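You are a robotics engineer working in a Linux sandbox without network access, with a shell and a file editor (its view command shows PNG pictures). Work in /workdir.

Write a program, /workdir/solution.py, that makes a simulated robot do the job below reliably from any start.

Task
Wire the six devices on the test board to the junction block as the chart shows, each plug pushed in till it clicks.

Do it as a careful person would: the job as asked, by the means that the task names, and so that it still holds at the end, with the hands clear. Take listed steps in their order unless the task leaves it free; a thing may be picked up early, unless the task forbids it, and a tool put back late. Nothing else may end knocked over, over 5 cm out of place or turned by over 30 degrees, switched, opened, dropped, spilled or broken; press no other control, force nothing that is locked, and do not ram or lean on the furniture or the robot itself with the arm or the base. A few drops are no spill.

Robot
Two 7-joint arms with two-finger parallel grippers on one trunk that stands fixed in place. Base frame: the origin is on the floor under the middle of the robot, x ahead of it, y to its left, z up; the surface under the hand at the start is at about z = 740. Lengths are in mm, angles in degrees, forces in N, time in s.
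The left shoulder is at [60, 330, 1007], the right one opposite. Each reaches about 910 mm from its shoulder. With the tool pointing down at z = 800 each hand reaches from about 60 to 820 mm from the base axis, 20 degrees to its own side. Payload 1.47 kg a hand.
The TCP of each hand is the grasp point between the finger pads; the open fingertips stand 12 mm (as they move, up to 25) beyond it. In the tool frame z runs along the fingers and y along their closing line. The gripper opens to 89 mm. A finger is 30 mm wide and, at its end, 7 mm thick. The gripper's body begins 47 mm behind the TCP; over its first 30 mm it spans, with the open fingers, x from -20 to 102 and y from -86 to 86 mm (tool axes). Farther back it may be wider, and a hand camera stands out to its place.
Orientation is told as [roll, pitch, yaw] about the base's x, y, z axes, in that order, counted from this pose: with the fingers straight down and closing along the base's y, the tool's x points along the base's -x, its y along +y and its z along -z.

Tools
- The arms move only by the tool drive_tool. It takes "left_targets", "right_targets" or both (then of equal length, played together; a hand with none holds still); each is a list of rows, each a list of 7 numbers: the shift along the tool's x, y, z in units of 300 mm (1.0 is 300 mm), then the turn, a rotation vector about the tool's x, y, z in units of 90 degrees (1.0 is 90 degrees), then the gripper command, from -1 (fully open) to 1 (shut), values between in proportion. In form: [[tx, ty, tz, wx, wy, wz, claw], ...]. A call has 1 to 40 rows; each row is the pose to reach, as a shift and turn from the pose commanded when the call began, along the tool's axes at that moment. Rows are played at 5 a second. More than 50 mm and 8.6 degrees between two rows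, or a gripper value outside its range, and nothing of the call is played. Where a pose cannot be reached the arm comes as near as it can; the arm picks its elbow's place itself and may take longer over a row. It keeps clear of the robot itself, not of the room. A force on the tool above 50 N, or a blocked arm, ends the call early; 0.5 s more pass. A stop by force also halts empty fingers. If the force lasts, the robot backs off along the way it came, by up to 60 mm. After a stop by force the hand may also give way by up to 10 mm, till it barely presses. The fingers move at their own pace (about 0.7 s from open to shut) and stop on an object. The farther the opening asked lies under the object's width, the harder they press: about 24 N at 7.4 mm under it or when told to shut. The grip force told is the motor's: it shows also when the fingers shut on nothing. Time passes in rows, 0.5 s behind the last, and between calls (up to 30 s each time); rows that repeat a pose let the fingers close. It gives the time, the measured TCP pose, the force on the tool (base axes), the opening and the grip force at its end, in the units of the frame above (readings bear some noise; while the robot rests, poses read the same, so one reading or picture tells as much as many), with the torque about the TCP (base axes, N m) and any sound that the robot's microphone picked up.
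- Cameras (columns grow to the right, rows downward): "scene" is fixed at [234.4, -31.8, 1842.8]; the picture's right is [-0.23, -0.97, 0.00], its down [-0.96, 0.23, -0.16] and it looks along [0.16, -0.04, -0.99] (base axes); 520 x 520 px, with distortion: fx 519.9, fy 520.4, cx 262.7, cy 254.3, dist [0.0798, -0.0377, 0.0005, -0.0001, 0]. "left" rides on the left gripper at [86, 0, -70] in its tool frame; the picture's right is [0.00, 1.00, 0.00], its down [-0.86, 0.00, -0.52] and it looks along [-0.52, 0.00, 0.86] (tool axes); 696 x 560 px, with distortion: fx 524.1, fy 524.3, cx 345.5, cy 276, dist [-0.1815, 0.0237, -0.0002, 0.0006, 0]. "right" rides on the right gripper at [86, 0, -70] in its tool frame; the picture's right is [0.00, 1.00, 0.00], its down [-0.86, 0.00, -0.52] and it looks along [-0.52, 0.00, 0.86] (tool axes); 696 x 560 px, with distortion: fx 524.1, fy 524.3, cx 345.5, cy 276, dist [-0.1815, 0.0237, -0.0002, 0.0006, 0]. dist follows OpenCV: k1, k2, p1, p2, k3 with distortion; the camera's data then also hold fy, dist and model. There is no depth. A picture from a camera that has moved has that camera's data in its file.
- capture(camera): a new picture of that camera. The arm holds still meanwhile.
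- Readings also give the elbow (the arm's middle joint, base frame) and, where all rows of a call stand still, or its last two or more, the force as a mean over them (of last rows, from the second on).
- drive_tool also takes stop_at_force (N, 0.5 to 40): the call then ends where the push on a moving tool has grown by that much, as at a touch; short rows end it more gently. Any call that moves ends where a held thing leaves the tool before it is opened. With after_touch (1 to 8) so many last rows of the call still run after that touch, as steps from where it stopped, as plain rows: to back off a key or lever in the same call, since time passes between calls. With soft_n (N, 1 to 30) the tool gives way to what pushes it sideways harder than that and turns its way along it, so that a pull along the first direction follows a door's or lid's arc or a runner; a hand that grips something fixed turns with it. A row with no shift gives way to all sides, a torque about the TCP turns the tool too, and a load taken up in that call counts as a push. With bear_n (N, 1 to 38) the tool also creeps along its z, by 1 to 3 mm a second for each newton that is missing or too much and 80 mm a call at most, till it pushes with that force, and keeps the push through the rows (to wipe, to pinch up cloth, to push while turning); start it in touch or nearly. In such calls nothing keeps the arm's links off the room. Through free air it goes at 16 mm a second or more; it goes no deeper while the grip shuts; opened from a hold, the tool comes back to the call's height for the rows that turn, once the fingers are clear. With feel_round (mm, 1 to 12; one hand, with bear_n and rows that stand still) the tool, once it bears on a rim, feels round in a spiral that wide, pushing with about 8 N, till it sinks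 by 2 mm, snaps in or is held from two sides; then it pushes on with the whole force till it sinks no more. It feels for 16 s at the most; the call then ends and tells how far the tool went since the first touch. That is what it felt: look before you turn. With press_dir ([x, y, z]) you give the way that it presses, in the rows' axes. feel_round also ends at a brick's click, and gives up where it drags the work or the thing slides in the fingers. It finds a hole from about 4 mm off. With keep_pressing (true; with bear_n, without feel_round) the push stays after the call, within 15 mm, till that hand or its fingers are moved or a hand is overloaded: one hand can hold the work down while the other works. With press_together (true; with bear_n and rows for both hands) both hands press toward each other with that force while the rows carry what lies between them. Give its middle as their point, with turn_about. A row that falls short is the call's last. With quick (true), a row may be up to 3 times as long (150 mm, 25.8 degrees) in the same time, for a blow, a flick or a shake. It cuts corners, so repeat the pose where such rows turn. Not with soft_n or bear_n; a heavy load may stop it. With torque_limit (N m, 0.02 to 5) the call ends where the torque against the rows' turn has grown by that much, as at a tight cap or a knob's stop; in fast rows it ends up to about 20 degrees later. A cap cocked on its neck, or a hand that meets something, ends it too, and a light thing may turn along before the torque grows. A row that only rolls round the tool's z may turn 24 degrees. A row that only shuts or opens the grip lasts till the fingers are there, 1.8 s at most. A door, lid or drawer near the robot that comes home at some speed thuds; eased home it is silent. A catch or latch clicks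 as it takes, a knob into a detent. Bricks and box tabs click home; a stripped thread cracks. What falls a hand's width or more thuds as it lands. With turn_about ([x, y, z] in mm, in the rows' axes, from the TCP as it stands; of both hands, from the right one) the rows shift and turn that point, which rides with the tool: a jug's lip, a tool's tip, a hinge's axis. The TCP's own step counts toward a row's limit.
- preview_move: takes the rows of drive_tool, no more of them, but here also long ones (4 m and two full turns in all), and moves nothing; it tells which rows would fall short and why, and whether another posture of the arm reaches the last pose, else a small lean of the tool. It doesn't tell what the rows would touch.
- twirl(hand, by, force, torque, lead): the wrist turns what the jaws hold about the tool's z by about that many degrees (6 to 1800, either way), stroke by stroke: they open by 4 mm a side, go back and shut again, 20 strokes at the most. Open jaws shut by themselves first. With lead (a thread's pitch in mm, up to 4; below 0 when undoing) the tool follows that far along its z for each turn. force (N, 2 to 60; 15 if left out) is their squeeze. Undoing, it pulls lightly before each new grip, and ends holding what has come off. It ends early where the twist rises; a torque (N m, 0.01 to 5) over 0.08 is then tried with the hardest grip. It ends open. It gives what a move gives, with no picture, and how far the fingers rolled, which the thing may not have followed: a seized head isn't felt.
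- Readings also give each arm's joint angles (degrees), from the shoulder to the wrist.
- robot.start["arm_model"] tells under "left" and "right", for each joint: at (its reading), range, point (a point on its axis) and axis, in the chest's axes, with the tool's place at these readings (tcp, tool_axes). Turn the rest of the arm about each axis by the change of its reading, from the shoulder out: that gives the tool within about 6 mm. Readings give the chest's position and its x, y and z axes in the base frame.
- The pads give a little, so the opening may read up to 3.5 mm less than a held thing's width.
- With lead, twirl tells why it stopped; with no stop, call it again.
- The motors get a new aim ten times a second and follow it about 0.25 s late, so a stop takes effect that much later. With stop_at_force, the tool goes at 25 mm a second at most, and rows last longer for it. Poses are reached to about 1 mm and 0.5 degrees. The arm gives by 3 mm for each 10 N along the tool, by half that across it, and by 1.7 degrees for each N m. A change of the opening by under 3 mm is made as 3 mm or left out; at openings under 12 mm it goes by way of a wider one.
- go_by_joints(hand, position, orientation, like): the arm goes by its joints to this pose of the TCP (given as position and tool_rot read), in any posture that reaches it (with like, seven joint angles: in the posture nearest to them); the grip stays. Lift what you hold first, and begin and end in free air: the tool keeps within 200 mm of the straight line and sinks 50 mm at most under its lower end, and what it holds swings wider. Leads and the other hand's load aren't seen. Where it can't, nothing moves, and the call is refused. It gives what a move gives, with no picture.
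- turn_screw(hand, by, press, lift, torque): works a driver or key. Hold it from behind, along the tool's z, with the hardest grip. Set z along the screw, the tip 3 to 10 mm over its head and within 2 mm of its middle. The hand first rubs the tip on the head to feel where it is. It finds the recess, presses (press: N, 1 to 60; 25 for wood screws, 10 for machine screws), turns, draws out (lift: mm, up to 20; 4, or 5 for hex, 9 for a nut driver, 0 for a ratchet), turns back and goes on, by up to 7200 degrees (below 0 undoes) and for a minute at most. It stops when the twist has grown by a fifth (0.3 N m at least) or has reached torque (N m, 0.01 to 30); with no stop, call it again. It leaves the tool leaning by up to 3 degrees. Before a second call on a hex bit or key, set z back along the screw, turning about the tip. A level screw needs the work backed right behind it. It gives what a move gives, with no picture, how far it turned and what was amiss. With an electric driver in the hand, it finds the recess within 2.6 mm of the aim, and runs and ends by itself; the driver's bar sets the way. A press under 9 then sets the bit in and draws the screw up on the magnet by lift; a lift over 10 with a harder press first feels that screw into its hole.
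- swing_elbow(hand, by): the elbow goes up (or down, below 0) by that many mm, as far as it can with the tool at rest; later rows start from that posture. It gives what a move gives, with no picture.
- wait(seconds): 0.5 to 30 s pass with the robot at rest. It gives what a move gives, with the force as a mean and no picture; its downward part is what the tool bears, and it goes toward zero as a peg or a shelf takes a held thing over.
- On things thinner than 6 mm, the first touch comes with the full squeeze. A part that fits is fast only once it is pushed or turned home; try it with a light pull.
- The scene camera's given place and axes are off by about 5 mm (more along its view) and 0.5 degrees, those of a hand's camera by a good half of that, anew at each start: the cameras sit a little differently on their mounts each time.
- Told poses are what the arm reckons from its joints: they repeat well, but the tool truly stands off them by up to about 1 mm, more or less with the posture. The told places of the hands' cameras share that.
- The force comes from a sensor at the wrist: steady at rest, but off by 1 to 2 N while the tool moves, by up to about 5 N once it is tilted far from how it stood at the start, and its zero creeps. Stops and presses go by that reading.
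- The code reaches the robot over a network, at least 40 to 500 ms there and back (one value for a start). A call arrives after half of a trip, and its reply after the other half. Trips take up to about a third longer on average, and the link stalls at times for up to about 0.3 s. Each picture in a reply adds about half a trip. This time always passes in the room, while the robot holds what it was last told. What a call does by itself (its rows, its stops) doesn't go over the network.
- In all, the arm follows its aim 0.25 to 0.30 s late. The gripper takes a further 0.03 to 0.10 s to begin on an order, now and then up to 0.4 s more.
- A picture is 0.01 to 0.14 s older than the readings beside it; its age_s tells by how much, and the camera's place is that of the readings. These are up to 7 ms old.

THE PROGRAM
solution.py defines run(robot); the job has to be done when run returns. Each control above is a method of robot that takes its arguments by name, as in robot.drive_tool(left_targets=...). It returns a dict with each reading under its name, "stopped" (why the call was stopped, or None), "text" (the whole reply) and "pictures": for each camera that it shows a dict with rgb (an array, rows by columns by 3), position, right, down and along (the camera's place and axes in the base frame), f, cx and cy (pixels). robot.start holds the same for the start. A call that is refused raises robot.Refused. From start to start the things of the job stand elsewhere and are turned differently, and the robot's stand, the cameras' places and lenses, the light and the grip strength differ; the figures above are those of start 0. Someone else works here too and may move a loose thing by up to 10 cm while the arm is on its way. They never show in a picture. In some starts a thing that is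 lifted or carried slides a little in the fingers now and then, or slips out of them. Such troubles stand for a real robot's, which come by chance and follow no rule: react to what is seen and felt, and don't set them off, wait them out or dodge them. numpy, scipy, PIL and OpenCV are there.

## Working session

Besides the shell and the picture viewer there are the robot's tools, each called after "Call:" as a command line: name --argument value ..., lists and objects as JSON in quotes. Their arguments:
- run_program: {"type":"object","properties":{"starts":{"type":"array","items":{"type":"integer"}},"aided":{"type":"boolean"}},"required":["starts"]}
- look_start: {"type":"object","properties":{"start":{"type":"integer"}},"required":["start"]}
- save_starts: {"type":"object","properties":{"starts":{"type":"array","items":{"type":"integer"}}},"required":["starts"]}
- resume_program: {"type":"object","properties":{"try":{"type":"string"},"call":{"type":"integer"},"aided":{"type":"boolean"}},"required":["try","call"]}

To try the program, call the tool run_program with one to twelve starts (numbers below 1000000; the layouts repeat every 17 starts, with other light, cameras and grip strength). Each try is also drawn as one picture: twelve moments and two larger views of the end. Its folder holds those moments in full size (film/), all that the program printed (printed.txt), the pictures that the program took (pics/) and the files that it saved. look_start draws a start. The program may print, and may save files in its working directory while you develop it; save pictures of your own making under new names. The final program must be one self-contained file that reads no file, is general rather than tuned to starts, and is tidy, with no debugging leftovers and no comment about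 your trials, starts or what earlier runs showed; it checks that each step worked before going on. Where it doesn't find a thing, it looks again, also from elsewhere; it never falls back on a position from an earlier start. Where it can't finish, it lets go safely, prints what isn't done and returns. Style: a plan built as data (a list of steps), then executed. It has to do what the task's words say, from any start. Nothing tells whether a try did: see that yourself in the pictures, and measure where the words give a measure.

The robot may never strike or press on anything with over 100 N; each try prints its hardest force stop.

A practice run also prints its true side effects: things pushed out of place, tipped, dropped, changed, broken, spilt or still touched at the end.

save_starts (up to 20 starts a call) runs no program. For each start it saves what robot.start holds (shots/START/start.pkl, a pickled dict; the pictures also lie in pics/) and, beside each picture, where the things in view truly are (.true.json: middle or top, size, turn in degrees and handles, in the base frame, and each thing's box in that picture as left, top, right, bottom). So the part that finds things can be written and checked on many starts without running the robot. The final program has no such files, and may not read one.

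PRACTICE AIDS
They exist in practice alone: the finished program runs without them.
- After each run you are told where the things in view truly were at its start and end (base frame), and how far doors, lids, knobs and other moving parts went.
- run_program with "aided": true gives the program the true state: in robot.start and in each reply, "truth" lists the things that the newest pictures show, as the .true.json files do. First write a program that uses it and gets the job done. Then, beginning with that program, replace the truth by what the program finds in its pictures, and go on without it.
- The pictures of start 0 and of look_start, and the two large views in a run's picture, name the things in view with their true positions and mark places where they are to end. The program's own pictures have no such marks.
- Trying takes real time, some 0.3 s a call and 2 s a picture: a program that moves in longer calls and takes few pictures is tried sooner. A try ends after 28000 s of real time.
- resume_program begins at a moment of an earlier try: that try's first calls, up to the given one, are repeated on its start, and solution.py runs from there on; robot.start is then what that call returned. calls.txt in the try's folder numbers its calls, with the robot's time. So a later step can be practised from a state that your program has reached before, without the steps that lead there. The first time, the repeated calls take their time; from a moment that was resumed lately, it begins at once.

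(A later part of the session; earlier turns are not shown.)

Call:
run_program --starts '[0]' --aided true

```text
start 0: the program ran to its end; ended at 23 s after 15 calls; force stops 0; side effects: none; picture: runs/002_start0/film.png
truly, at the start (base frame, mm): yellow lead middle [425.0, 204.0, 744.0]; yellow plug middle [433.0, 334.0, 747.0], turned -10.0 degrees; yellow plug middle [475.0, 327.0, 747.0], turned 170.0 degrees; grey lead middle [343.0, -214.0, 744.0]; grey plug middle [319.0, -84.0, 747.0], turned 8.0 degrees; grey plug middle [343.0, -81.0, 747.0], turned 4.0 degrees; grey lead middle [356.0, -508.0, 743.0]; grey plug middle [343.0, -374.0, 747.0], turned 176.0 degrees; grey plug middle [385.0, -377.0, 747.0], turned 176.0 degrees; yellow lead middle [367.0, 134.0, 743.0]; yellow plug middle [417.0, 259.0, 747.0], turned -26.0 degrees; yellow plug middle [453.0, 237.0, 747.0], turned 148.0 degrees; grey lead middle [399.0, -210.0, 744.0]; grey plug middle [456.0, -89.0, 747.0], turned -29.0 degrees; grey plug middle [484.0, -107.0, 747.0], turned -34.0 degrees; grey lead middle [498.0, -522.0, 743.0]
truly, at the end (base frame, mm): yellow lead middle [425.0, 204.0, 744.0]; yellow plug middle [433.0, 334.0, 747.0], turned -10.0 degrees; yellow plug middle [475.0, 327.0, 747.0], turned 170.0 degrees; grey lead middle [343.0, -214.0, 744.0]; grey plug middle [319.0, -84.0, 747.0], turned 8.0 degrees; grey plug middle [343.0, -81.0, 747.0], turned 4.0 degrees; grey lead middle [356.0, -508.0, 743.0]; grey plug middle [343.0, -374.0, 747.0], turned 176.0 degrees; grey plug middle [385.0, -377.0, 747.0], turned 176.0 degrees; yellow lead middle [367.0, 134.0, 743.0]; yellow plug middle [417.0, 259.0, 747.0], turned -26.0 degrees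; yellow plug middle [453.0, 237.0, 747.0], turned 148.0 degrees; grey lead middle [399.0, -210.0, 744.0]; grey plug middle [456.0, -89.0, 747.0], turned -29.0 degrees; grey plug middle [484.0, -107.0, 747.0], turned -34.0 degrees; grey lead middle [498.0, -522.0, 743.0]
]
right_tool_rot: [0.0, -0.1, -0.1]
right_ft_force: [0.1, 0.1, 0.0]
right_ft_torque: [-0.01, 0.0, -0.01]
right_width: 88.8
right_finger_force: 0.0
right_joint angles: [-64.9, -29.9, 35.7, 125.3, 17.2, 80.1, 144.1]
right_elbow: [41.0, -218.0, 1282.0]
right joints allow a turn about the tool's z of: [90.0, -340.0]
chest position: [-0.3, -0.0, 1006.9]
chest axes: [[1.0, 0.0, 0.0], [0.0, 1.0, 0.0], [0.0, 0.0, 1.0]]
dict_keys(['stopped', 'text', 't', 'left_position', 'left_tool_rot', 'left_ft_force', 'left_ft_torque', 'left_width', 'left_finger_force', 'left_joint angles', 'left_elbow', 'right_position', 'right_tool_rot', 'right_ft_force', 'right_ft_torque', 'right_width', 'right_finger_force', 'right_joint angles', 'right_elbow', "right joints allow a turn about the tool's z of", 'chest position', 'chest axes', 'truth', 'pictures'])
[left] rows 9 wall 2.4 t 4.3 cmd [400. 330. 950.] got [400.0, 330.0, 949.0] rot [-0.1, -0.1, 0.0] F [0.1, -0.5, 0.2] w 88.8 j [11.7, -24.8, -10.8, 143.6, -5.1, 60.9, -175.7] stop None pics []
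cap c0 1.6
[ 0.00279425  0.         -1.00498368]
[left] rows 4 wall 2.0 t 7.4 cmd [450. 330. 800.] got [450.2, 330.3, 799.3] rot [-0.1, 0.0, 0.0] F [0.0, 0.0, 0.3] w 88.8 j [107.6, -10.2, -109.3, 144.7, -17.5, 33.2, -167.2] stop None pics []
cap c1 1.8
[left] rows 12 wall 2.6 t 10.7 cmd [450. 330. 790.] got [450.5, 330.4, 794.5] rot [-0.2, -0.1, -48.7] F [0.2, 0.1, 0.2] w 88.8 j [95.7, -96.7, -82.4, 137.7, -88.7, 99.9, -175.6] stop None pics []
cap c2 2.2
[left] rows 12 wall 2.9 t 14.7 cmd [450. 330. 900.] got [450.4, 330.3, 904.2] rot [-0.1, -0.1, 41.7] F [0.2, 0.3, 0.2] w 88.8 j [98.0, -85.0, -68.1, 132.1, -71.3, 102.4, -85.2] stop None pics []
[left] rows 7 wall 1.9 t 17.0 cmd [580. 100. 900.] got [699.8, 243.7, 904.1] rot [0.1, 0.1, 41.5] F [0.5, 0.0, 0.1] w 88.8 j [148.1, -76.6, -84.9, 68.1, -79.2, 99.7, -100.7] stop None pics []
[left] rows 2 wall 1.9 t 18.6 cmd [580. 100. 850.] got [700.0, 243.3, 854.2] rot [-0.1, -0.1, 41.5] F [0.3, -0.4, 0.1] w 88.8 j [146.2, -81.2, -86.5, 72.5, -82.7, 95.8, -99.2] stop None pics []
cap c3 1.7
[left] rows 5 wall 1.5 t 20.8 cmd [ 580. -100.  850.] got [757.2, 176.3, 854.0] rot [-0.1, 0.1, 41.4] F [0.1, -0.9, 0.1] w 88.8 j [176.0, -81.1, -91.1, 31.0, -84.4, 96.9, -111.4] stop None pics []
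cap c4 1.8
[left] rows 4 wall 1.0 t 22.6 cmd [ 580. -100.  900.] got [756.4, 177.9, 855.2] rot [-0.5, 0.5, 41.5] F [0.3, 0.1, 0.1] w 88.8 j [174.3, -81.1, -90.6, 33.2, -84.0, 96.8, -110.6] stop None pics []
cap c5 2.1
```

```bash
cd /workdir; ls -R runs/002_start0; cat runs/002_start0/calls.txt | cut -c1-200; head -30 runs/002_start0/printed.txt
```

```text
runs/002_start0:
c0.pkl
c1.pkl
c2.pkl
c3.pkl
c4.pkl
c5.pkl
calls.txt
film
film.png
pics
printed.txt
solution.py

runs/002_start0/film:
00_0s.png
01_0s.png
02_5s.png
03_5s.png
04_11s.png
05_11s.png
06_17s.png
07_17s.png
08_23s.png
09_23s.png
10_23s.png
11_23s.png

runs/002_start0/pics:
000_left.json
000_left.png
000_right.json
000_right.png
000_scene.json
000_scene.png
003_scene.json
003_scene.png
005_left.json
005_left.png
008_left.json
008_left.png
013_left.json
013_left.png
015_left.json
015_left.png
018_left.json
018_left.png
1 1.3 s drive_tool
2 4.3 s drive_tool
3 4.7 s capture
4 7.4 s drive_tool
5 7.8 s capture
6 10.7 s drive_tool
7 11.1 s capture
8 14.7 s drive_tool
9 17.0 s drive_tool
10 18.6 s drive_tool
11 19.0 s capture
12 20.8 s drive_tool
13 21.2 s capture
14 22.6 s drive_tool
15 23.0 s capture
[right] rows 2 wall 1.2 t 1.3 cmd [ 400. -450. 1050.] got [400.1, -450.2, 1050.1] rot [0.0, -0.1, -0.1] F [0.1, 0.1, 0.0] w 88.8 j [-64.9, -29.9, 35.7, 125.3, 17.2, 80.1, 144.1] stop None pics []
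t: 1.3
left_position: [461.8, 26.2, 1078.4]
left_tool_rot: [0.0, -0.1, 0.0]
left_ft_force: [0.0, 0.0, 0.0]
left_ft_torque: [0.0, 0.0, 0.01]
left_width: 88.8
left_finger_force: 0.1
left_joint angles: [26.6, 5.1, 11.2, 92.8, -1.0, 82.2, -142.2]
left_elbow: [125.1, 286.1, 1293.9]
right_position: [400.1, -450.2, 1050.1]
right_tool_rot: [0.0, -0.1, -0.1]
right_ft_force: [0.1, 0.1, 0.0]
right_ft_torque: [-0.01, 0.0, -0.01]
right_width: 88.8
right_finger_force: 0.0
right_joint angles: [-64.9, -29.9, 35.7, 125.3, 17.2, 80.1, 144.1]
right_elbow: [41.0, -218.0, 1282.0]
right joints allow a turn about the tool's z of: [90.0, -340.0]
chest position: [-0.3, -0.0, 1006.9]
chest axes: [[1.0, 0.0, 0.0], [0.0, 1.0, 0.0], [0.0, 0.0, 1.0]]
dict_keys(['stopped', 'text', 't', 'left_position', 'left_tool_rot', 'left_ft_force', 'left_ft_torque', 'left_width', 'left_finger_force', 'left_joint angles', 'left_elbow', 'right_position', 'right_tool_rot', 'right_ft_force', 'right_ft_torque', 'right_width', 'right_finger_force', 'right_joint angles', 'right_elbow', "right joints allow a turn about the tool's z of", 'chest position', 'chest axes', 'truth', 'pictures'])
[left] rows 9 wall 2.4 t 4.3 cmd [400. 330. 950.] got [400.0, 330.0, 949.0] rot [-0.1, -0.1, 0.0] F [0.1, -0.5, 0.2] w 88.8 j [11.7, -24.8, -10.8, 143.6, -5.1, 60.9, -175.7] stop None pics []
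cap c0 1.6
[ 0.00279425  0.         -1.00498368]
[left] rows 4 wall 2.0 t 7.4 cmd [450. 330. 800.] got [450.2, 330.3, 799.3] rot [-0.1, 0.0, 0.0] F [0.0, 0.0, 0.3] w 88.8 j [107.6, -10.2, -109.3, 144.7, -17.5, 33.2, -167.2] stop None pics []
cap c1 1.8
[left] rows 12 wall 2.6 t 10.7 cmd [450. 330. 790.] got [450.5, 330.4, 794.5] rot [-0.2, -0.1, -48.7] F [0.2, 0.1, 0.2] w 88.8 j [95.7, -96.7, -82.4, 137.7, -88.7, 99.9, -175.6] stop None pics []
cap c2 2.2
[left] rows 12 wall 2.9 t 14.7 cmd [450. 330. 900.] got [450.4, 330.3, 904.2] rot [-0.1, -0.1, 41.7] F [0.2, 0.3, 0.2] w 88.8 j [98.0, -85.0, -68.1, 132.1, -71.3, 102.4, -85.2] stop None pics []
```

View /workdir/runs/002_start0/pics/005_left.png

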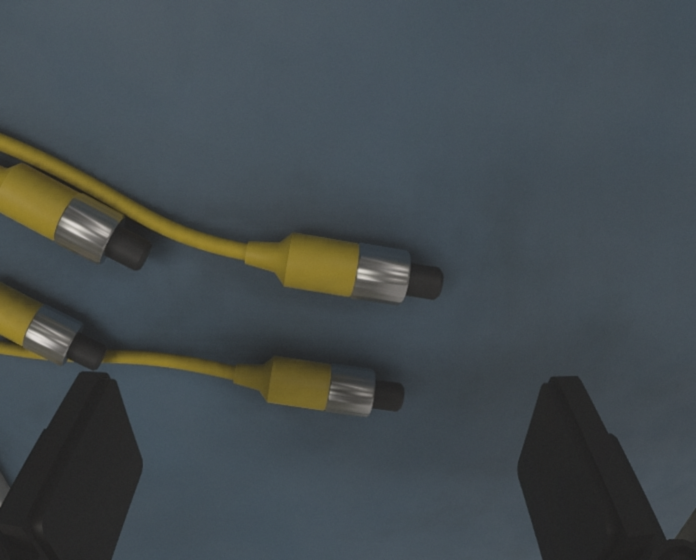

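View /workdir/runs/002_start0/pics/008_left.png

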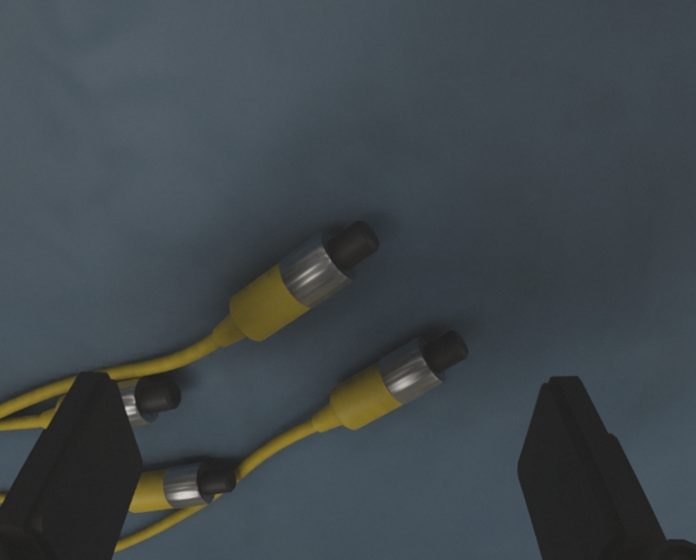

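View /workdir/runs/002_start0/pics/015_left.png

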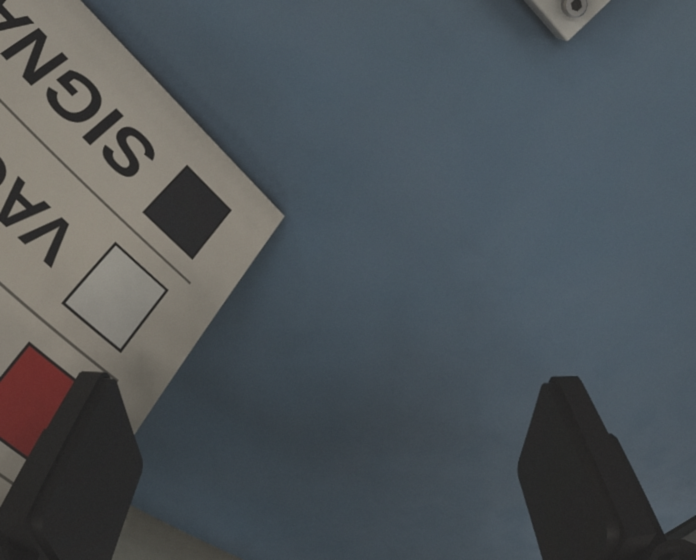

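View /workdir/runs/002_start0/film.png

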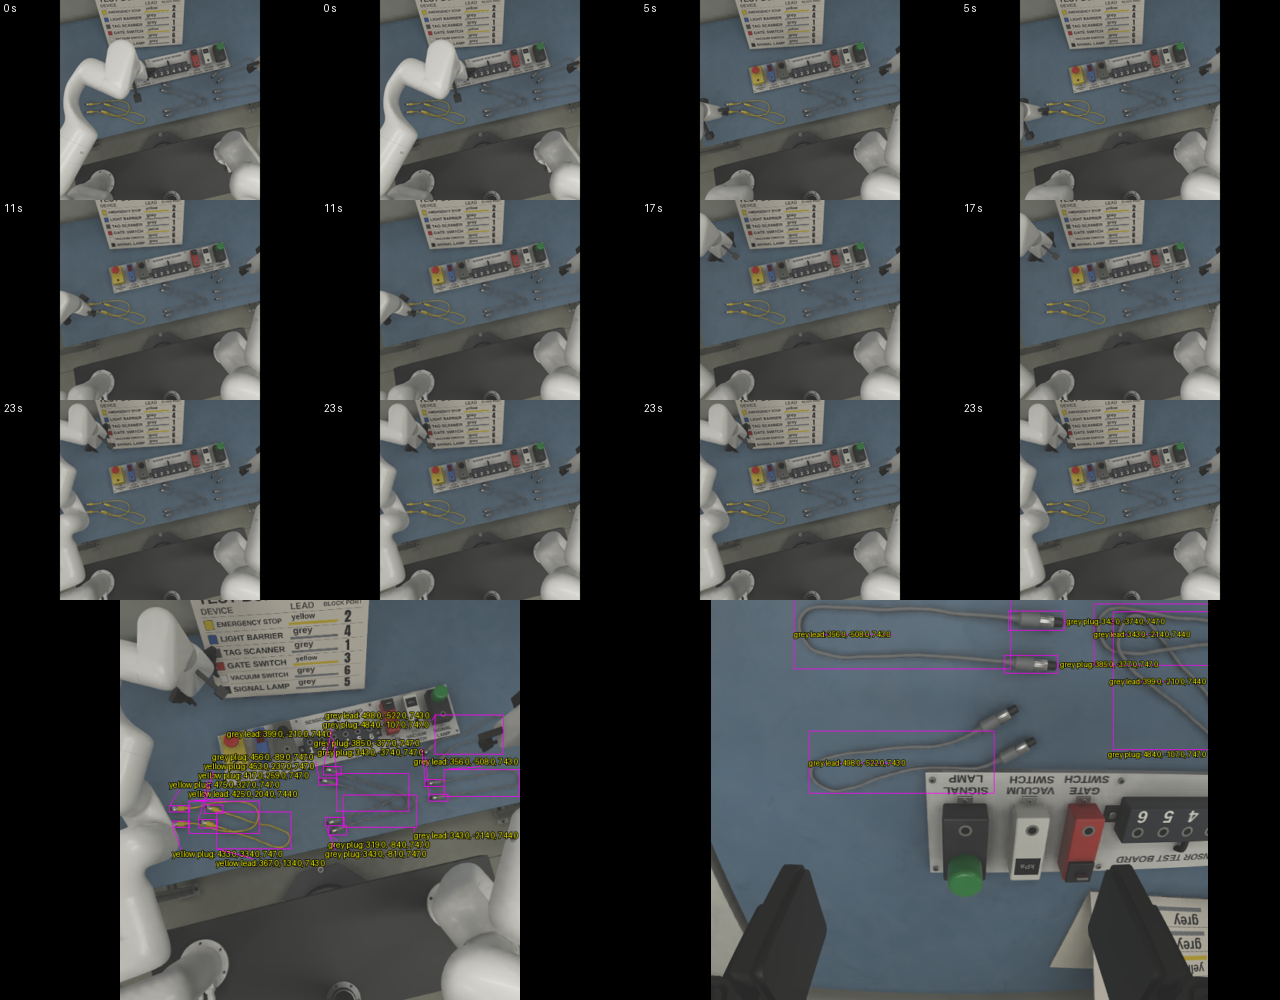

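```bash
cd /workdir
cat > lib0.py <<'E'
import numpy as np, cv2, time, pickle
from scipy.spatial.transform import Rotation as Rot
np.set_printoptions(suppress=True,precision=2,linewidth=200)
R0=np.diag([-1.,1,-1])
def rpy2R(rpy): return Rot.from_euler('xyz',rpy,degrees=True).as_matrix()@R0
def R2rpy(R): return Rot.from_matrix(R@R0).as_euler('xyz',degrees=True)
def unit(v): v=np.asarray(v,float); return v/np.linalg.norm(v)
def frame(z,xhint):
    z=unit(z); x=unit(np.asarray(xhint,float)-z*np.dot(z,xhint)); return np.column_stack([x,np.cross(z,x),z])
def toolR(az,tilt):
    "camera side toward azimuth az when tilt=0; tilt>0 swings the fingers toward az (camera goes up)"
    a,t=np.radians(az),np.radians(tilt); h=np.array([np.cos(a),np.sin(a),0]); up=np.array([0,0,1.])
    return frame(-up*np.cos(t)+h*np.sin(t),h*np.cos(t)+up*np.sin(t))
def rod(a,t):
    K=np.array([[0,-a[2],a[1]],[a[2],0,-a[0]],[-a[1],a[0],0]]); return np.eye(3)+np.sin(t)*K+(1-np.cos(t))*K@K
class Kin:
    def __init__(s,start,h):
        m=start['arm_model'][h]; c=np.array(start['chest position'])
        s.q0=np.radians(m['at']); s.lim=np.radians(m['range']); s.pt=np.array(m['point'])+c
        s.ax=np.array([unit(a) for a in m['axis']]); s.tcp=np.array(m['tcp'])+c
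        s.R=Rot.from_matrix(np.array(m['tool_axes']).T).as_matrix()
    def fk(s,q):
        R=np.eye(3); t=np.zeros(3); P=[];A=[]
        for i in range(7):
            P.append(R@s.pt[i]+t); A.append(R@s.ax[i]); Q=rod(s.ax[i],q[i]-s.q0[i])
            t=t+R@(s.pt[i]-Q@s.pt[i]); R=R@Q
        return R@s.tcp+t,R@s.R,np.array(P),np.array(A)
    def ik(s,p,R,q,it=60):
        q=np.array(q,float)
        for k in range(it):
            x,Q,P,A=s.fk(q)
            e=np.r_[(p-x)/300,Rot.from_matrix(R@Q.T).as_rotvec()]
            J=np.vstack([np.cross(A,x-P).T/300,A.T])
            Ji=J.T@np.linalg.inv(J@J.T+1e-3*np.eye(6))
            g=np.zeros(7); g[2]=-q[2]*.5
            mid=s.lim.mean(1); u=(q-mid)/(s.lim[:,1]-mid); g-=u**7*1.5
            dq=Ji@e+(np.eye(7)-Ji@J)@g*(.3 if k<it-8 else 0)
            q=np.clip(q+dq/max(1,np.abs(dq).max()/.3),s.lim[:,0],s.lim[:,1])
        return q,np.linalg.norm(e)*300
class Bot:
    def __init__(s,robot):
        s.r=robot; s.last=robot.start; s.p={};s.R={}
        for h in('left','right'): s.sync(h)
        s.g={h:-1. if robot.start[h+'_width']>80 else 1. for h in('left','right')}
        s.n=0
        if 'arm_model' in robot.start: s.k={h:Kin(robot.start,h) for h in('left','right')}
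    def meas(s,h): return np.array(s.last[h+'_position']),rpy2R(s.last[h+'_tool_rot'])
    def sync(s,h): s.p[h],s.R[h]=s.meas(h)
    def rows(s,h,wps,step=40,ang=8):
        p,R=s.p[h],s.R[h]; out=[]
        for (q,Q,g) in wps:
            q=p if q is None else np.array(q,float); Q=R if Q is None else Q
            rv=Rot.from_matrix(R.T@Q).as_rotvec()
            n=max(1,int(np.ceil(max(np.linalg.norm(q-p)/step,np.degrees(np.linalg.norm(rv))/ang))))
            for i in range(1,n+1):
                out.append((p+(q-p)*i/n,R@Rot.from_rotvec(rv*i/n).as_matrix(),g))
            p,R=q,Q
        return out
    def enc(s,h,poses):
        return [list(s.R[h].T@(p-s.p[h])/300)+list(Rot.from_matrix(s.R[h].T@R).as_rotvec(degrees=True)/90)+[g] for p,R,g in poses]
    def show(s,h,tag=''):
        r=s.last
        extra=[l for l in r['text'].split('\n') if not l.startswith(('t:','left_','right_','chest','left joints','right joints'))]
        print(f"[{h[0]}]{tag} t {r['t']} cmd {s.p[h]} got {r[h+'_position']} rot {r[h+'_tool_rot']} F {r[h+'_ft_force']} w {r[h+'_width']} {r[h+'_finger_force']} j {np.round(r[h+'_joint angles']).astype(int)}",extra or '')
    def move(s,h,p=None,R=None,g=None,step=40,ang=8,hold=0,**kw):
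        g=s.g[h] if g is None else g
        poses=s.rows(h,[(p,R,g)],step,ang); poses+= [poses[-1]]*hold
        while poses:
            ch,poses=poses[:40],poses[40:]
            r=s.r.drive_tool(**{h+'_targets':s.enc(h,ch)},**kw)
            s.p[h],s.R[h],s.g[h]=ch[-1]; s.last=r; s.show(h)
            p,R=s.meas(h)
            if r['stopped'] or np.linalg.norm(p-s.p[h])>8 or Rot.from_matrix(R.T@s.R[h]).magnitude()>.06:
                s.sync(h); print('  RESYNC',r['stopped']); break
        return r
    def joints(s,h,p,R,like=None):
        kw={} if like is None else {'like':[float(x) for x in like]}
        s.last=s.r.go_by_joints(hand=h,position=[float(x) for x in p],orientation=[float(x) for x in R2rpy(R)],**kw)
        s.p[h],s.R[h]=np.array(p,float),R; s.show(h,'J')
    def cap(s,c,name=None):
        r=s.r.capture(camera=c); pic=r['pictures'][c]; s.last=r
        name=name or f'c{s.n}'; s.n+=1
        pickle.dump(r,open(name+'.pkl','wb')); cv2.imwrite(name+'.png',pic['rgb'][...,::-1])
        print('cap',name)
        return pic
def grip(w): return 1-2*w/89
E
python3 - <<'E'
from lib0 import *
s=pickle.load(open('shots/0/start.pkl','rb'))
for h,sg in(('left',1),('right',-1)):
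    k=Kin(s,h)
    x,R,P,A=k.fk(np.zeros(7)); print(h,x,R2rpy(R)); print(P); print(A)
k=Kin(s,'left'); print(k.fk(np.radians([176.0, -81.1, -91.1, 31.0, -84.4, 96.9, -111.4]))[0],[757.2, 176.3, 854.0])
for h,ys in(('left',[130,0,-100,-200,-290]),('right',[130,0,-100,-200,-290,-430])):
    k=Kin(s,h)
    for y in ys:
        for az in(-45,-20,0,20,45):
            q=np.radians([0,0,0,60,0,60,0]); 
            q,e=k.ik(np.array([500,y,900.]),toolR(0,0),q)
            q,e=k.ik(np.array([590,y,810.]),toolR(az,72),q,100)
            P=k.fk(q)[2]
            print(h,y,az,np.degrees(q).round().astype(int),round(e,1),P[3].round(),P[4].round())
E
```

```text
left [ -41.27  329.99 1889.18] [180.  -0.  -0.]
[[  59.7   330.   1006.9 ]
 [  59.7   330.   1006.9 ]
 [  59.74  330.04 1299.86]
 [ 112.24  329.96 1299.93]
 [  34.78  329.99 1642.36]
 [  34.78  329.99 1642.36]
 [ -41.26  330.   1739.38]]
[[ 0.  0. -1.]
 [-0.  1.  0.]
 [-0.  0. -1.]
 [ 0.  1.  0.]
 [ 0.  0. -1.]
 [ 0.  1.  0.]
 [ 0. -0. -1.]]
right [ -41.37 -330.06 1889.19] [-179.99    0.      0.  ]
[[  59.7  -330.   1006.9 ]
 [  59.7  -330.   1006.9 ]
 [  59.74 -330.04 1299.9 ]
 [ 112.22 -330.01 1299.87]
 [  34.68 -330.05 1642.37]
 [  34.68 -330.05 1642.37]
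 [ -41.33 -330.04 1739.39]]
[[ 0.  0.  1.]
 [-0.  1.  0.]
 [-0.  0.  1.]
 [-0.  1.  0.]
 [ 0. -0.  1.]
 [-0.  1.  0.]
 [ 0. -0.  1.]]
[757.01 175.81 854.25] [757.2, 176.3, 854.0]
left 130 -45 [-11  51  14 129 -44 -64  -8] 0.0 [ 318.  366. 1151.] [400. 305. 815.]
left 130 -20 [ 22  49  -1 135   1 -76   1] 0.0 [ 296.  234. 1161.] [348. 220. 814.]
left 130 0 [   2   28   27  135 -147   61  158] 0.0 [ 238.  299. 1243.] [377. 159. 953.]
left 130 20 [  27   31   11  126 -115   65  155] 0.0 [ 227.  233. 1233.] [378.  87. 952.]
left 130 45 [ 46  40  -4 108 -80  72 146] 0.0 [ 221.  167. 1197.] [408.   8. 947.]
left 0 -45 [ 16  52   7 122 -24 -64  -3] 0.0 [ 311.  250. 1145.] [405. 180. 814.]
left 0 -20 [ 47  52  -7 122  21 -65   3] 0.0 [ 245.  143. 1146.] [349.  92. 814.]
left 0 0 [  29   35   15  119 -129   59  152] 0.0 [ 236.  215. 1217.] [376.  35. 950.]
left 0 20 [ 48  41   2 107 -98  65 146] 0.0 [ 214.  158. 1194.] [373. -34. 946.]
left 0 45 [ 56  55  -5  82 -69  80 136] 0.0 [ 214.  109. 1134.] [ 398. -117.  938.]
left -100 -45 [ 33  56   2 111 -11 -58   1] 0.0 [ 285.  179. 1129.] [408.  84. 814.]
left -100 -20 [ 56  58  -6 105  37 -55  -6] 0.0 [ 218.  104. 1118.] [345. -19. 814.]
left -100 0 [  46   44    7  102 -115   57  145] 0.0 [ 224.  154. 1182.] [375. -56. 945.]
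left -100 20 [ 57  52  -2  86 -87  67 136] 0.0 [ 205.  109. 1144.] [ 367. -125.  938.]
left -100 45 [ 60  76  -2  44 -66  92 122] 0.0 [ 212.   75. 1027.] [ 387. -212.  925.]
left -200 -45 [ 45  62   0  94   0 -48   0] 0.0 [ 260.  129. 1097.] [408. -17. 814.]
left -200 -20 [ 64  70  -7  76  58 -45 -26] 0.0 [ 194.   70. 1060.] [ 338. -143.  821.]
left -200 0 [  57   56    0   79 -101   54  134] 0.0 [ 210.  102. 1126.] [ 371. -145.  936.]
left -200 20 [ 62  71  -1  53 -78  72 121] 0.0 [ 199.   71. 1051.] [ 358. -215.  923.]
left -200 45 [ 75  90 -52  29 -12  88 107] 73.6 [177.  59. 973.] [ 339. -247.  912.]
left -290 -45 [ 53  72  -1  71  12 -36  -7] 0.0 [ 239.   95. 1045.] [ 401. -114.  814.]
left -290 -20 [  55   64    0   66 -115   37  132] 0.0 [ 224.   96. 1091.] [ 404. -162.  935.]
left -290 0 [ 62  76  -1  45 -87  56 116] 0.0 [ 202.   70. 1027.] [ 365. -221.  918.]
left -290 20 [ 69  97 -53  12 -17  74  99] 51.9 [202.  77. 941.] [ 323. -250.  903.]
left -290 45 [ 83  89 -61  39  -2  80 105] 128.3 [141.  44. 988.] [ 313. -255.  922.]
right 130 -45 [ 66  84 -23  33 -45  90 115] 12.7 [197. -66. 991.] [375. 227. 919.]
right 130 -20 [ 59  57  -2  78 -84  68 132] 0.0 [ 203.  -96. 1123.] [365. 152. 935.]
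right 130 0 [  49   47    4   96 -111   56  142] 0.0 [ 219. -137. 1168.] [374.  83. 943.]
right 130 20 [ 58  61  -6  98  42 -52 -11] 0.0 [ 211.  -93. 1105.] [343.  55. 815.]
right 130 45 [ 37  57   1 107  -8 -56   1] 0.0 [ 277. -162. 1121.] [409. -54. 814.]
right 0 -45 [ 56  55  -5  82 -69  80 136] 0.0 [ 214. -109. 1134.] [398. 117. 938.]
right 0 -20 [ 48  41   2 107 -98  65 146] 0.0 [ 214. -158. 1194.] [373.  34. 946.]
right 0 0 [  29   35   15  119 -129   59  152] 0.0 [ 236. -215. 1217.] [376. -35. 950.]
right 0 20 [ 47  52  -7 122  21 -65   3] 0.0 [ 245. -143. 1146.] [349. -92. 814.]
right 0 45 [ 16  52   7 122 -24 -64  -3] 0.0 [ 311. -250. 1145.] [ 405. -180.  814.]
right -100 -45 [ 49  43  -5 103 -77  73 144] 0.0 [ 218. -153. 1186.] [406.  21. 945.]
right -100 -20 [  33   33    8  122 -111   65  153] 0.0 [ 225. -215. 1226.] [377. -59. 951.]
right -100 0 [   9   29   24  132 -142   61  157] 0.0 [ 239. -279. 1239.] [ 377. -130.  953.]
right -100 20 [ 30  49  -4 133   6 -74   3] 0.0 [ 284. -206. 1159.] [ 349. -192.  814.]
right -100 45 [ -4  51  13 128 -39 -65  -7] 0.0 [ 320. -338. 1151.] [ 401. -276.  815.]
right -200 -45 [ 37  35  -1 118 -89  70 151] 0.0 [ 228. -205. 1218.] [413. -74. 950.]
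right -200 -20 [  13   27   17  134 -125   65  158] 0.0 [ 229. -276. 1246.] [ 380. -154.  953.]
right -200 0 [ -15   26   34  141 -158   61  159] 0.0 [ 231. -346. 1250.] [ 377. -227.  954.]
right -200 20 [  1  49   8 139 -11 -78  -8] 0.0 [ 313. -319. 1162.] [ 344. -279.  815.]
right -200 45 [  18   26  -19  135  129   65 -159] 0.0 [ 231. -292. 1247.] [ 420. -331.  954.]
right -290 -45 [  20   29    5  128 -102   68  156] 0.0 [ 236. -259. 1236.] [ 417. -161.  952.]
right -290 -20 [  -9   24   25  141 -140   64  161] 0.0 [ 225. -333. 1255.] [ 382. -241.  954.]
right -290 0 [ 15  48  -7 141   8 -80   7] 0.0 [ 306. -272. 1164.] [ 332. -299.  814.]
right -290 20 [  30   24  -32  143  155   62 -161] 0.0 [ 213. -273. 1255.] [ 382. -339.  955.]
right -290 45 [  -3   27  -11  133  115   67 -158] 0.0 [ 237. -350. 1245.] [ 419. -420.  953.]
right -430 -45 [ -11   26   16  135 -125   65  159] 0.0 [ 234. -348. 1247.] [ 420. -299.  954.]
right -430 -20 [  9  49 -12 140  17 -77  11] 0.0 [ 313. -302. 1161.] [ 343. -356.  815.]
right -430 0 [  24   26  -37  142  163   60 -160] 0.0 [ 226. -292. 1251.] [ 377. -403.  954.]
right -430 20 [  -6   26  -19  137  130   65 -159] 0.0 [ 228. -365. 1250.] [ 381. -477.  954.]
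right -430 45 [ -32   33   -1  122   93   69 -153] 0.0 [ 231. -437. 1225.] [ 414. -557.  951.]
```

```bash
cd /workdir; cat lib0.py > solution.py; cat >> solution.py <<'E'
def run(robot):
    b=Bot(robot)
    b.move('right',[350,-560,1050])
    b.move('left',[450,100,1000],toolR(-90,0))
    b.move('left',[450,100,1000],toolR(0,0))
    b.move('left',[520,-120,1050],toolR(0,31)); b.cap('left')
    b.move('left',[520,-120,1050],toolR(0,75)); b.cap('left')
    b.move('left',[540,-130,900],toolR(0,31)); b.cap('left')
    b.move('left',[560,-130,860],toolR(0,60)); b.cap('left')
    b.move('left',[540,80,900],toolR(0,31)); b.cap('left')
    b.move('left',[540,80,860],toolR(0,60)); b.cap('left')
    b.cap('scene')
    b.move('left',[420,420,900],toolR(0,0))
    b.move('left',[560,300,850],toolR(-90,0),g=grip(15)); b.cap('left')
    b.move('left',[560,300,790])
    b.move('left',[560,300,745],stop_at_force=2,step=5)
    print(b.last['text'])
    b.move('left',[560,300,800])
    b.move('left',[560,300,800],toolR(-90,-20))
    b.move('left',[560,300,745],stop_at_force=2,step=5)
    b.move('left',[560,300,800],g=grip(30))
    b.move('left',[560,300,745],stop_at_force=2,step=5)
    b.move('left',[560,300,800],toolR(-90,0))
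    b.move('left',[560,300,745],stop_at_force=2,step=5)
    b.move('left',[560,300,850],toolR(-90,0),g=grip(20))
    # look at the left hand from the side with the right camera
    b.move('left',[450,60,1000],toolR(0,0))
    b.move('right',[450,-300,1000],toolR(90,0))
    b.move('right',[450,-130,960],toolR(90,90+20)); b.cap('right')
    b.move('left',[450,60,1000],toolR(-90,0)); b.cap('right')
E
```

```text
(no output)
```

Call:
run_program --starts '[0]'

```text
start 0: the program ran to its end; ended at 67 s after 35 calls; force stops 0; side effects: none; picture: runs/003_start0/film.png
truly, at the start (base frame, mm): yellow lead middle [425.0, 204.0, 744.0]; yellow plug middle [433.0, 334.0, 747.0], turned -10.0 degrees; yellow plug middle [475.0, 327.0, 747.0], turned 170.0 degrees; grey lead middle [343.0, -214.0, 744.0]; grey plug middle [319.0, -84.0, 747.0], turned 8.0 degrees; grey plug middle [343.0, -81.0, 747.0], turned 4.0 degrees; grey lead middle [356.0, -508.0, 743.0]; grey plug middle [343.0, -374.0, 747.0], turned 176.0 degrees; grey plug middle [385.0, -377.0, 747.0], turned 176.0 degrees; yellow lead middle [367.0, 134.0, 743.0]; yellow plug middle [417.0, 259.0, 747.0], turned -26.0 degrees; yellow plug middle [453.0, 237.0, 747.0], turned 148.0 degrees; grey lead middle [399.0, -210.0, 744.0]; grey plug middle [456.0, -89.0, 747.0], turned -29.0 degrees; grey plug middle [484.0, -107.0, 747.0], turned -34.0 degrees; grey lead middle [498.0, -522.0, 743.0]
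truly, at the end (base frame, mm): yellow lead middle [425.0, 204.0, 744.0]; yellow plug middle [433.0, 334.0, 747.0], turned -10.0 degrees; yellow plug middle [475.0, 327.0, 747.0], turned 170.0 degrees; grey lead middle [343.0, -214.0, 744.0]; grey plug middle [319.0, -84.0, 747.0], turned 8.0 degrees; grey plug middle [343.0, -81.0, 747.0], turned 4.0 degrees; grey lead middle [356.0, -508.0, 743.0]; grey plug middle [343.0, -374.0, 747.0], turned 176.0 degrees; grey plug middle [385.0, -377.0, 747.0], turned 176.0 degrees; yellow lead middle [367.0, 134.0, 743.0]; yellow plug middle [417.0, 259.0, 747.0], turned -26.0 degrees; yellow plug middle [453.0, 237.0, 747.0], turned 148.0 degrees; grey lead middle [399.0, -210.0, 744.0]; grey plug middle [456.0, -89.0, 747.0], turned -29.0 degrees; grey plug middle [484.0, -107.0, 747.0], turned -34.0 degrees; grey lead middle [498.0, -522.0, 743.0]
 stopped in row 8 (left hand): the force on the tool changed by as much as was asked; the commanded pose now lies on the row's line, as far along as the tool got
[l] t 44.9 cmd [560. 300. 800.] got [559.4, 300.2, 799.8] rot [0.0, -19.6, 90.2] F [0.6, 0.3, 0.6] w 29.6 0.0 j [ 57  33 -50 118   8  43 -85] 
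[l] t 47.5 cmd [560. 300. 745.] got [559.9, 300.4, 768.4] rot [0.0, -19.6, 90.2] F [0.3, 0.3, 0.9] w 29.6 0.1 j [ 54  37 -46 118  10  40 -85] ["stopped in row 8 (left hand): the force on the tool changed by as much as was asked; the commanded pose now lies on the row's line, as far along as the tool got"]
  RESYNC stopped in row 8 (left hand): the force on the tool changed by as much as was asked; the commanded pose now lies on the row's line, as far along as the tool got
[l] t 49.2 cmd [560. 300. 800.] got [559.3, 299.9, 799.5] rot [-0.2, -0.4, 90.2] F [0.2, -0.1, 0.1] w 29.6 0.0 j [  40   25  -38  121   22   41 -102] 
[l] t 51.9 cmd [560. 300. 745.] got [559.6, 299.6, 765.0] rot [-0.1, -0.4, 90.1] F [-0.1, 0.4, 0.7] w 29.6 0.6 j [  37   29  -34  121   26   37 -104] ["stopped in row 9 (left hand): the force on the tool changed by as much as was asked; the commanded pose now lies on the row's line, as far along as the tool got"]
  RESYNC stopped in row 9 (left hand): the force on the tool changed by as much as was asked; the commanded pose now lies on the row's line, as far along as the tool got
[l] t 53.5 cmd [560. 300. 850.] got [559.4, 300.4, 850.3] rot [-0.3, 0.1, 90.0] F [0.1, -0.2, 0.2] w 19.6 0.0 j [ 41  18 -39 119  16  47 -98] 
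[l] t 56.9 cmd [ 450.   60. 1000.] got [449.6, 61.0, 1000.3] rot [0.2, 0.2, -179.9] F [0.0, 0.0, 0.2] w 19.6 0.0 j [ 65  -1 -30 112   0  68  35] 
[r] t 60.6 cmd [ 450. -300. 1000.] got [428.5, -355.2, 1010.1] rot [0.1, -0.1, -70.8] F [0.1, 0.0, 0.2] w 88.8 0.0 j [-141 -111   28  120   78  153  176] ["right hand out of reach, approached as far as the arm can: row 10 (row 10: the arm would meet the robot's body; short by 13.0 mm and 4.0 degrees)"]
  RESYNC None
[r] t 62.5 cmd [ 450. -130.  960.] got [428.8, -351.8, 1010.4] rot [0.2, 1.4, -70.8] F [0.0, -0.1, 0.0] w 88.8 0.1 j [-142 -111   28  119   78  155  175] ["right hand out of reach, approached as far as the arm can: row 1 (row 1: the arm would meet the robot's body; short by 13.0 mm and 6.0 degrees)"]
  RESYNC None
cap c8
[l] t 66.6 cmd [ 450.   60. 1000.] got [449.2, 61.1, 1000.1] rot [0.2, 0.2, 89.9] F [0.1, -0.1, 0.2] w 19.6 0.0 j [ 62  -1 -28 112   0  68 -56] 
cap c9
```

```bash
cd /workdir/runs/003_start0; cut -c1-230 printed.txt | grep -v '^right_\|^left_\|^chest' | head -40; python3 -c "
import cv2,numpy as np
im=[cv2.imread(f'c{i}.png') for i in range(6)]
cv2.imwrite('../../tmp/a.png',np.vstack([np.hstack(im[:2]),np.hstack(im[2:4]),np.hstack(im[4:6])]))"
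```

```text
[r] t 1.4 cmd [ 350. -560. 1050.] got [349.4, -560.0, 1050.3] rot [0.1, -0.1, 0.0] F [0.0, 0.0, -0.2] w 88.8 0.0 j [-71 -24  27 124  11  78 131] 
[l] t 4.8 cmd [ 450.  100. 1000.] got [450.1, 100.0, 999.9] rot [0.1, 0.0, 89.9] F [0.2, 0.0, 0.0] w 88.8 0.1 j [ 22  -4   8 116   1  68 -60] 
[l] t 8.1 cmd [ 450.  100. 1000.] got [450.4, 100.3, 999.8] rot [0.2, -0.1, 179.9] F [0.1, 0.1, 0.2] w 88.8 0.1 j [ 19  -4  11 116   1  68  30] 
[l] t 10.4 cmd [ 520. -120. 1050.] got [519.9, -120.3, 1049.2] rot [-0.1, 31.0, -180.0] F [-0.4, -0.6, -0.9] w 88.8 0.0 j [ 36  19  19  89 -36  59  68] 
cap c0
[l] t 13.2 cmd [ 520. -120. 1050.] got [520.8, -119.6, 1050.6] rot [0.2, 74.8, -179.7] F [-0.2, -0.6, -2.1] w 88.8 0.0 j [ 49  14  11 110 -96  58 121] 
cap c1
[l] t 16.8 cmd [ 540. -130.  900.] got [540.4, -129.5, 900.6] rot [0.0, 31.2, -179.8] F [-0.4, -0.5, -0.8] w 88.8 0.0 j [ 34  30  19  95 -50  44  82] 
cap c2
[l] t 20.0 cmd [ 560. -130.  860.] got [559.9, -130.4, 860.0] rot [0.1, 60.1, 179.8] F [-0.2, -0.9, -1.7] w 88.8 0.1 j [ 50  35   2 101 -94  44 127] 
cap c3
[l] t 23.0 cmd [540.  80. 900.] got [540.3, 80.1, 899.5] rot [0.0, 31.1, 179.9] F [-0.5, -0.6, -0.6] w 88.8 0.0 j [ 24   6   5 131 -45  21  68] 
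cap c4
[l] t 25.5 cmd [540.  80. 860.] got [540.2, 80.3, 860.0] rot [0.5, 59.8, -179.9] F [-0.4, -0.8, -1.6] w 88.8 0.1 j [  33   12    2  135 -123   36  148] 
cap c5
cap c6
[l] t 30.0 cmd [420. 420. 900.] got [419.5, 419.7, 899.1] rot [0.3, 0.1, -179.9] F [0.3, 0.0, 0.1] w 88.8 0.2 j [ 37 -21 -50 143 -20  53   2] 
[l] t 33.4 cmd [560. 300. 850.] got [560.7, 299.7, 849.2] rot [0.2, -0.1, 89.7] F [0.0, -0.1, 0.3] w 14.8 0.1 j [  46   21  -45  118   19   49 -100] 
cap c7
[l] t 35.5 cmd [560. 300. 790.] got [560.4, 299.8, 789.8] rot [0.2, -0.1, 89.9] F [0.2, -0.2, 0.0] w 14.8 0.0 j [  43   28  -41  120   27   42 -106] 
[l] t 37.9 cmd [560. 300. 745.] got [560.3, 299.3, 765.0] rot [0.2, -0.1, 89.8] F [-0.2, -0.3, 0.9] w 14.4 0.2 j [  40   31  -38  120   30   39 -107] ["stopped in row 7 (left hand): the force on the tool changed by as much as was 
  RESYNC stopped in row 7 (left hand): the force on the tool changed by as much as was asked; the commanded pose now lies on the row's line, as far along as the tool got
t: 37.9
left joints allow a turn about the tool's z of: [130.0, -300.0]
stopped in row 7 (left hand): the force on the tool changed by as much as was asked; the commanded pose now lies on the row's line, as far along as the tool got
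[l] t 39.1 cmd [560. 300. 800.] got [559.6, 301.0, 799.9] rot [0.1, -0.1, 89.8] F [0.0, -0.3, -0.1] w 14.8 0.0 j [  43   26  -41  120   25   42 -104] 
[l] t 40.6 cmd [560. 300. 800.] got [560.1, 300.8, 800.3] rot [-0.1, -19.7, 90.2] F [0.5, 0.2, 0.2] w 14.8 0.0 j [ 58  34 -51 118  10  43 -86] 
[l] t 43.2 cmd [560. 300. 745.] got [560.5, 300.2, 768.5] rot [0.1, -19.7, 90.1] F [0.2, -0.1, 0.9] w 14.4 0.2 j [ 55  38 -47 118  12  40 -86] ["stopped in row 8 (left hand): the force on the tool changed by as much as was asked; 
  RESYNC stopped in row 8 (left hand): the force on the tool changed by as much as was asked; the commanded pose now lies on the row's line, as far along as the tool got
[l] t 44.9 cmd [560. 300. 800.] got [559.4, 300.2, 799.8] rot [0.0, -19.6, 90.2] F [0.6, 0.3, 0.6] w 29.6 0.0 j [ 57  33 -50 118   8  43 -85] 
[l] t 47.5 cmd [560. 300. 745.] got [559.9, 300.4, 768.4] rot [0.0, -19.6, 90.2] F [0.3, 0.3, 0.9] w 29.6 0.1 j [ 54  37 -46 118  10  40 -85] ["stopped in row 8 (left hand): the force on the tool changed by as much as was asked; t
  RESYNC stopped in row 8 (left hand): the force on the tool changed by as much as was asked; the commanded pose now lies on the row's line, as far along as the tool got
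[l] t 49.2 cmd [560. 300. 800.] got [559.3, 299.9, 799.5] rot [-0.2, -0.4, 90.2] F [0.2, -0.1, 0.1] w 29.6 0.0 j [  40   25  -38  121   22   41 -102] 
[l] t 51.9 cmd [560. 300. 745.] got [559.6, 299.6, 765.0] rot [-0.1, -0.4, 90.1] F [-0.1, 0.4, 0.7] w 29.6 0.6 j [  37   29  -34  121   26   37 -104] ["stopped in row 9 (left hand): the force on the tool changed by as much as was 
  RESYNC stopped in row 9 (left hand): the force on the tool changed by as much as was asked; the commanded pose now lies on the row's line, as far along as the tool got
[l] t 53.5 cmd [560. 300. 850.] got [559.4, 300.4, 850.3] rot [-0.3, 0.1, 90.0] F [0.1, -0.2, 0.2] w 19.6 0.0 j [ 41  18 -39 119  16  47 -98] 
[l] t 56.9 cmd [ 450.   60. 1000.] got [449.6, 61.0, 1000.3] rot [0.2, 0.2, -179.9] F [0.0, 0.0, 0.2] w 19.6 0.0 j [ 65  -1 -30 112   0  68  35] 
[r] t 60.6 cmd [ 450. -300. 1000.] got [428.5, -355.2, 1010.1] rot [0.1, -0.1, -70.8] F [0.1, 0.0, 0.2] w 88.8 0.0 j [-141 -111   28  120   78  153  176] ["right hand out of reach, approached as far as the arm can: row 10 (row 10:
  RESYNC None
[r] t 62.5 cmd [ 450. -130.  960.] got [428.8, -351.8, 1010.4] rot [0.2, 1.4, -70.8] F [0.0, -0.1, 0.0] w 88.8 0.1 j [-142 -111   28  119   78  155  175] ["right hand out of reach, approached as far as the arm can: row 1 (row 1: t
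```

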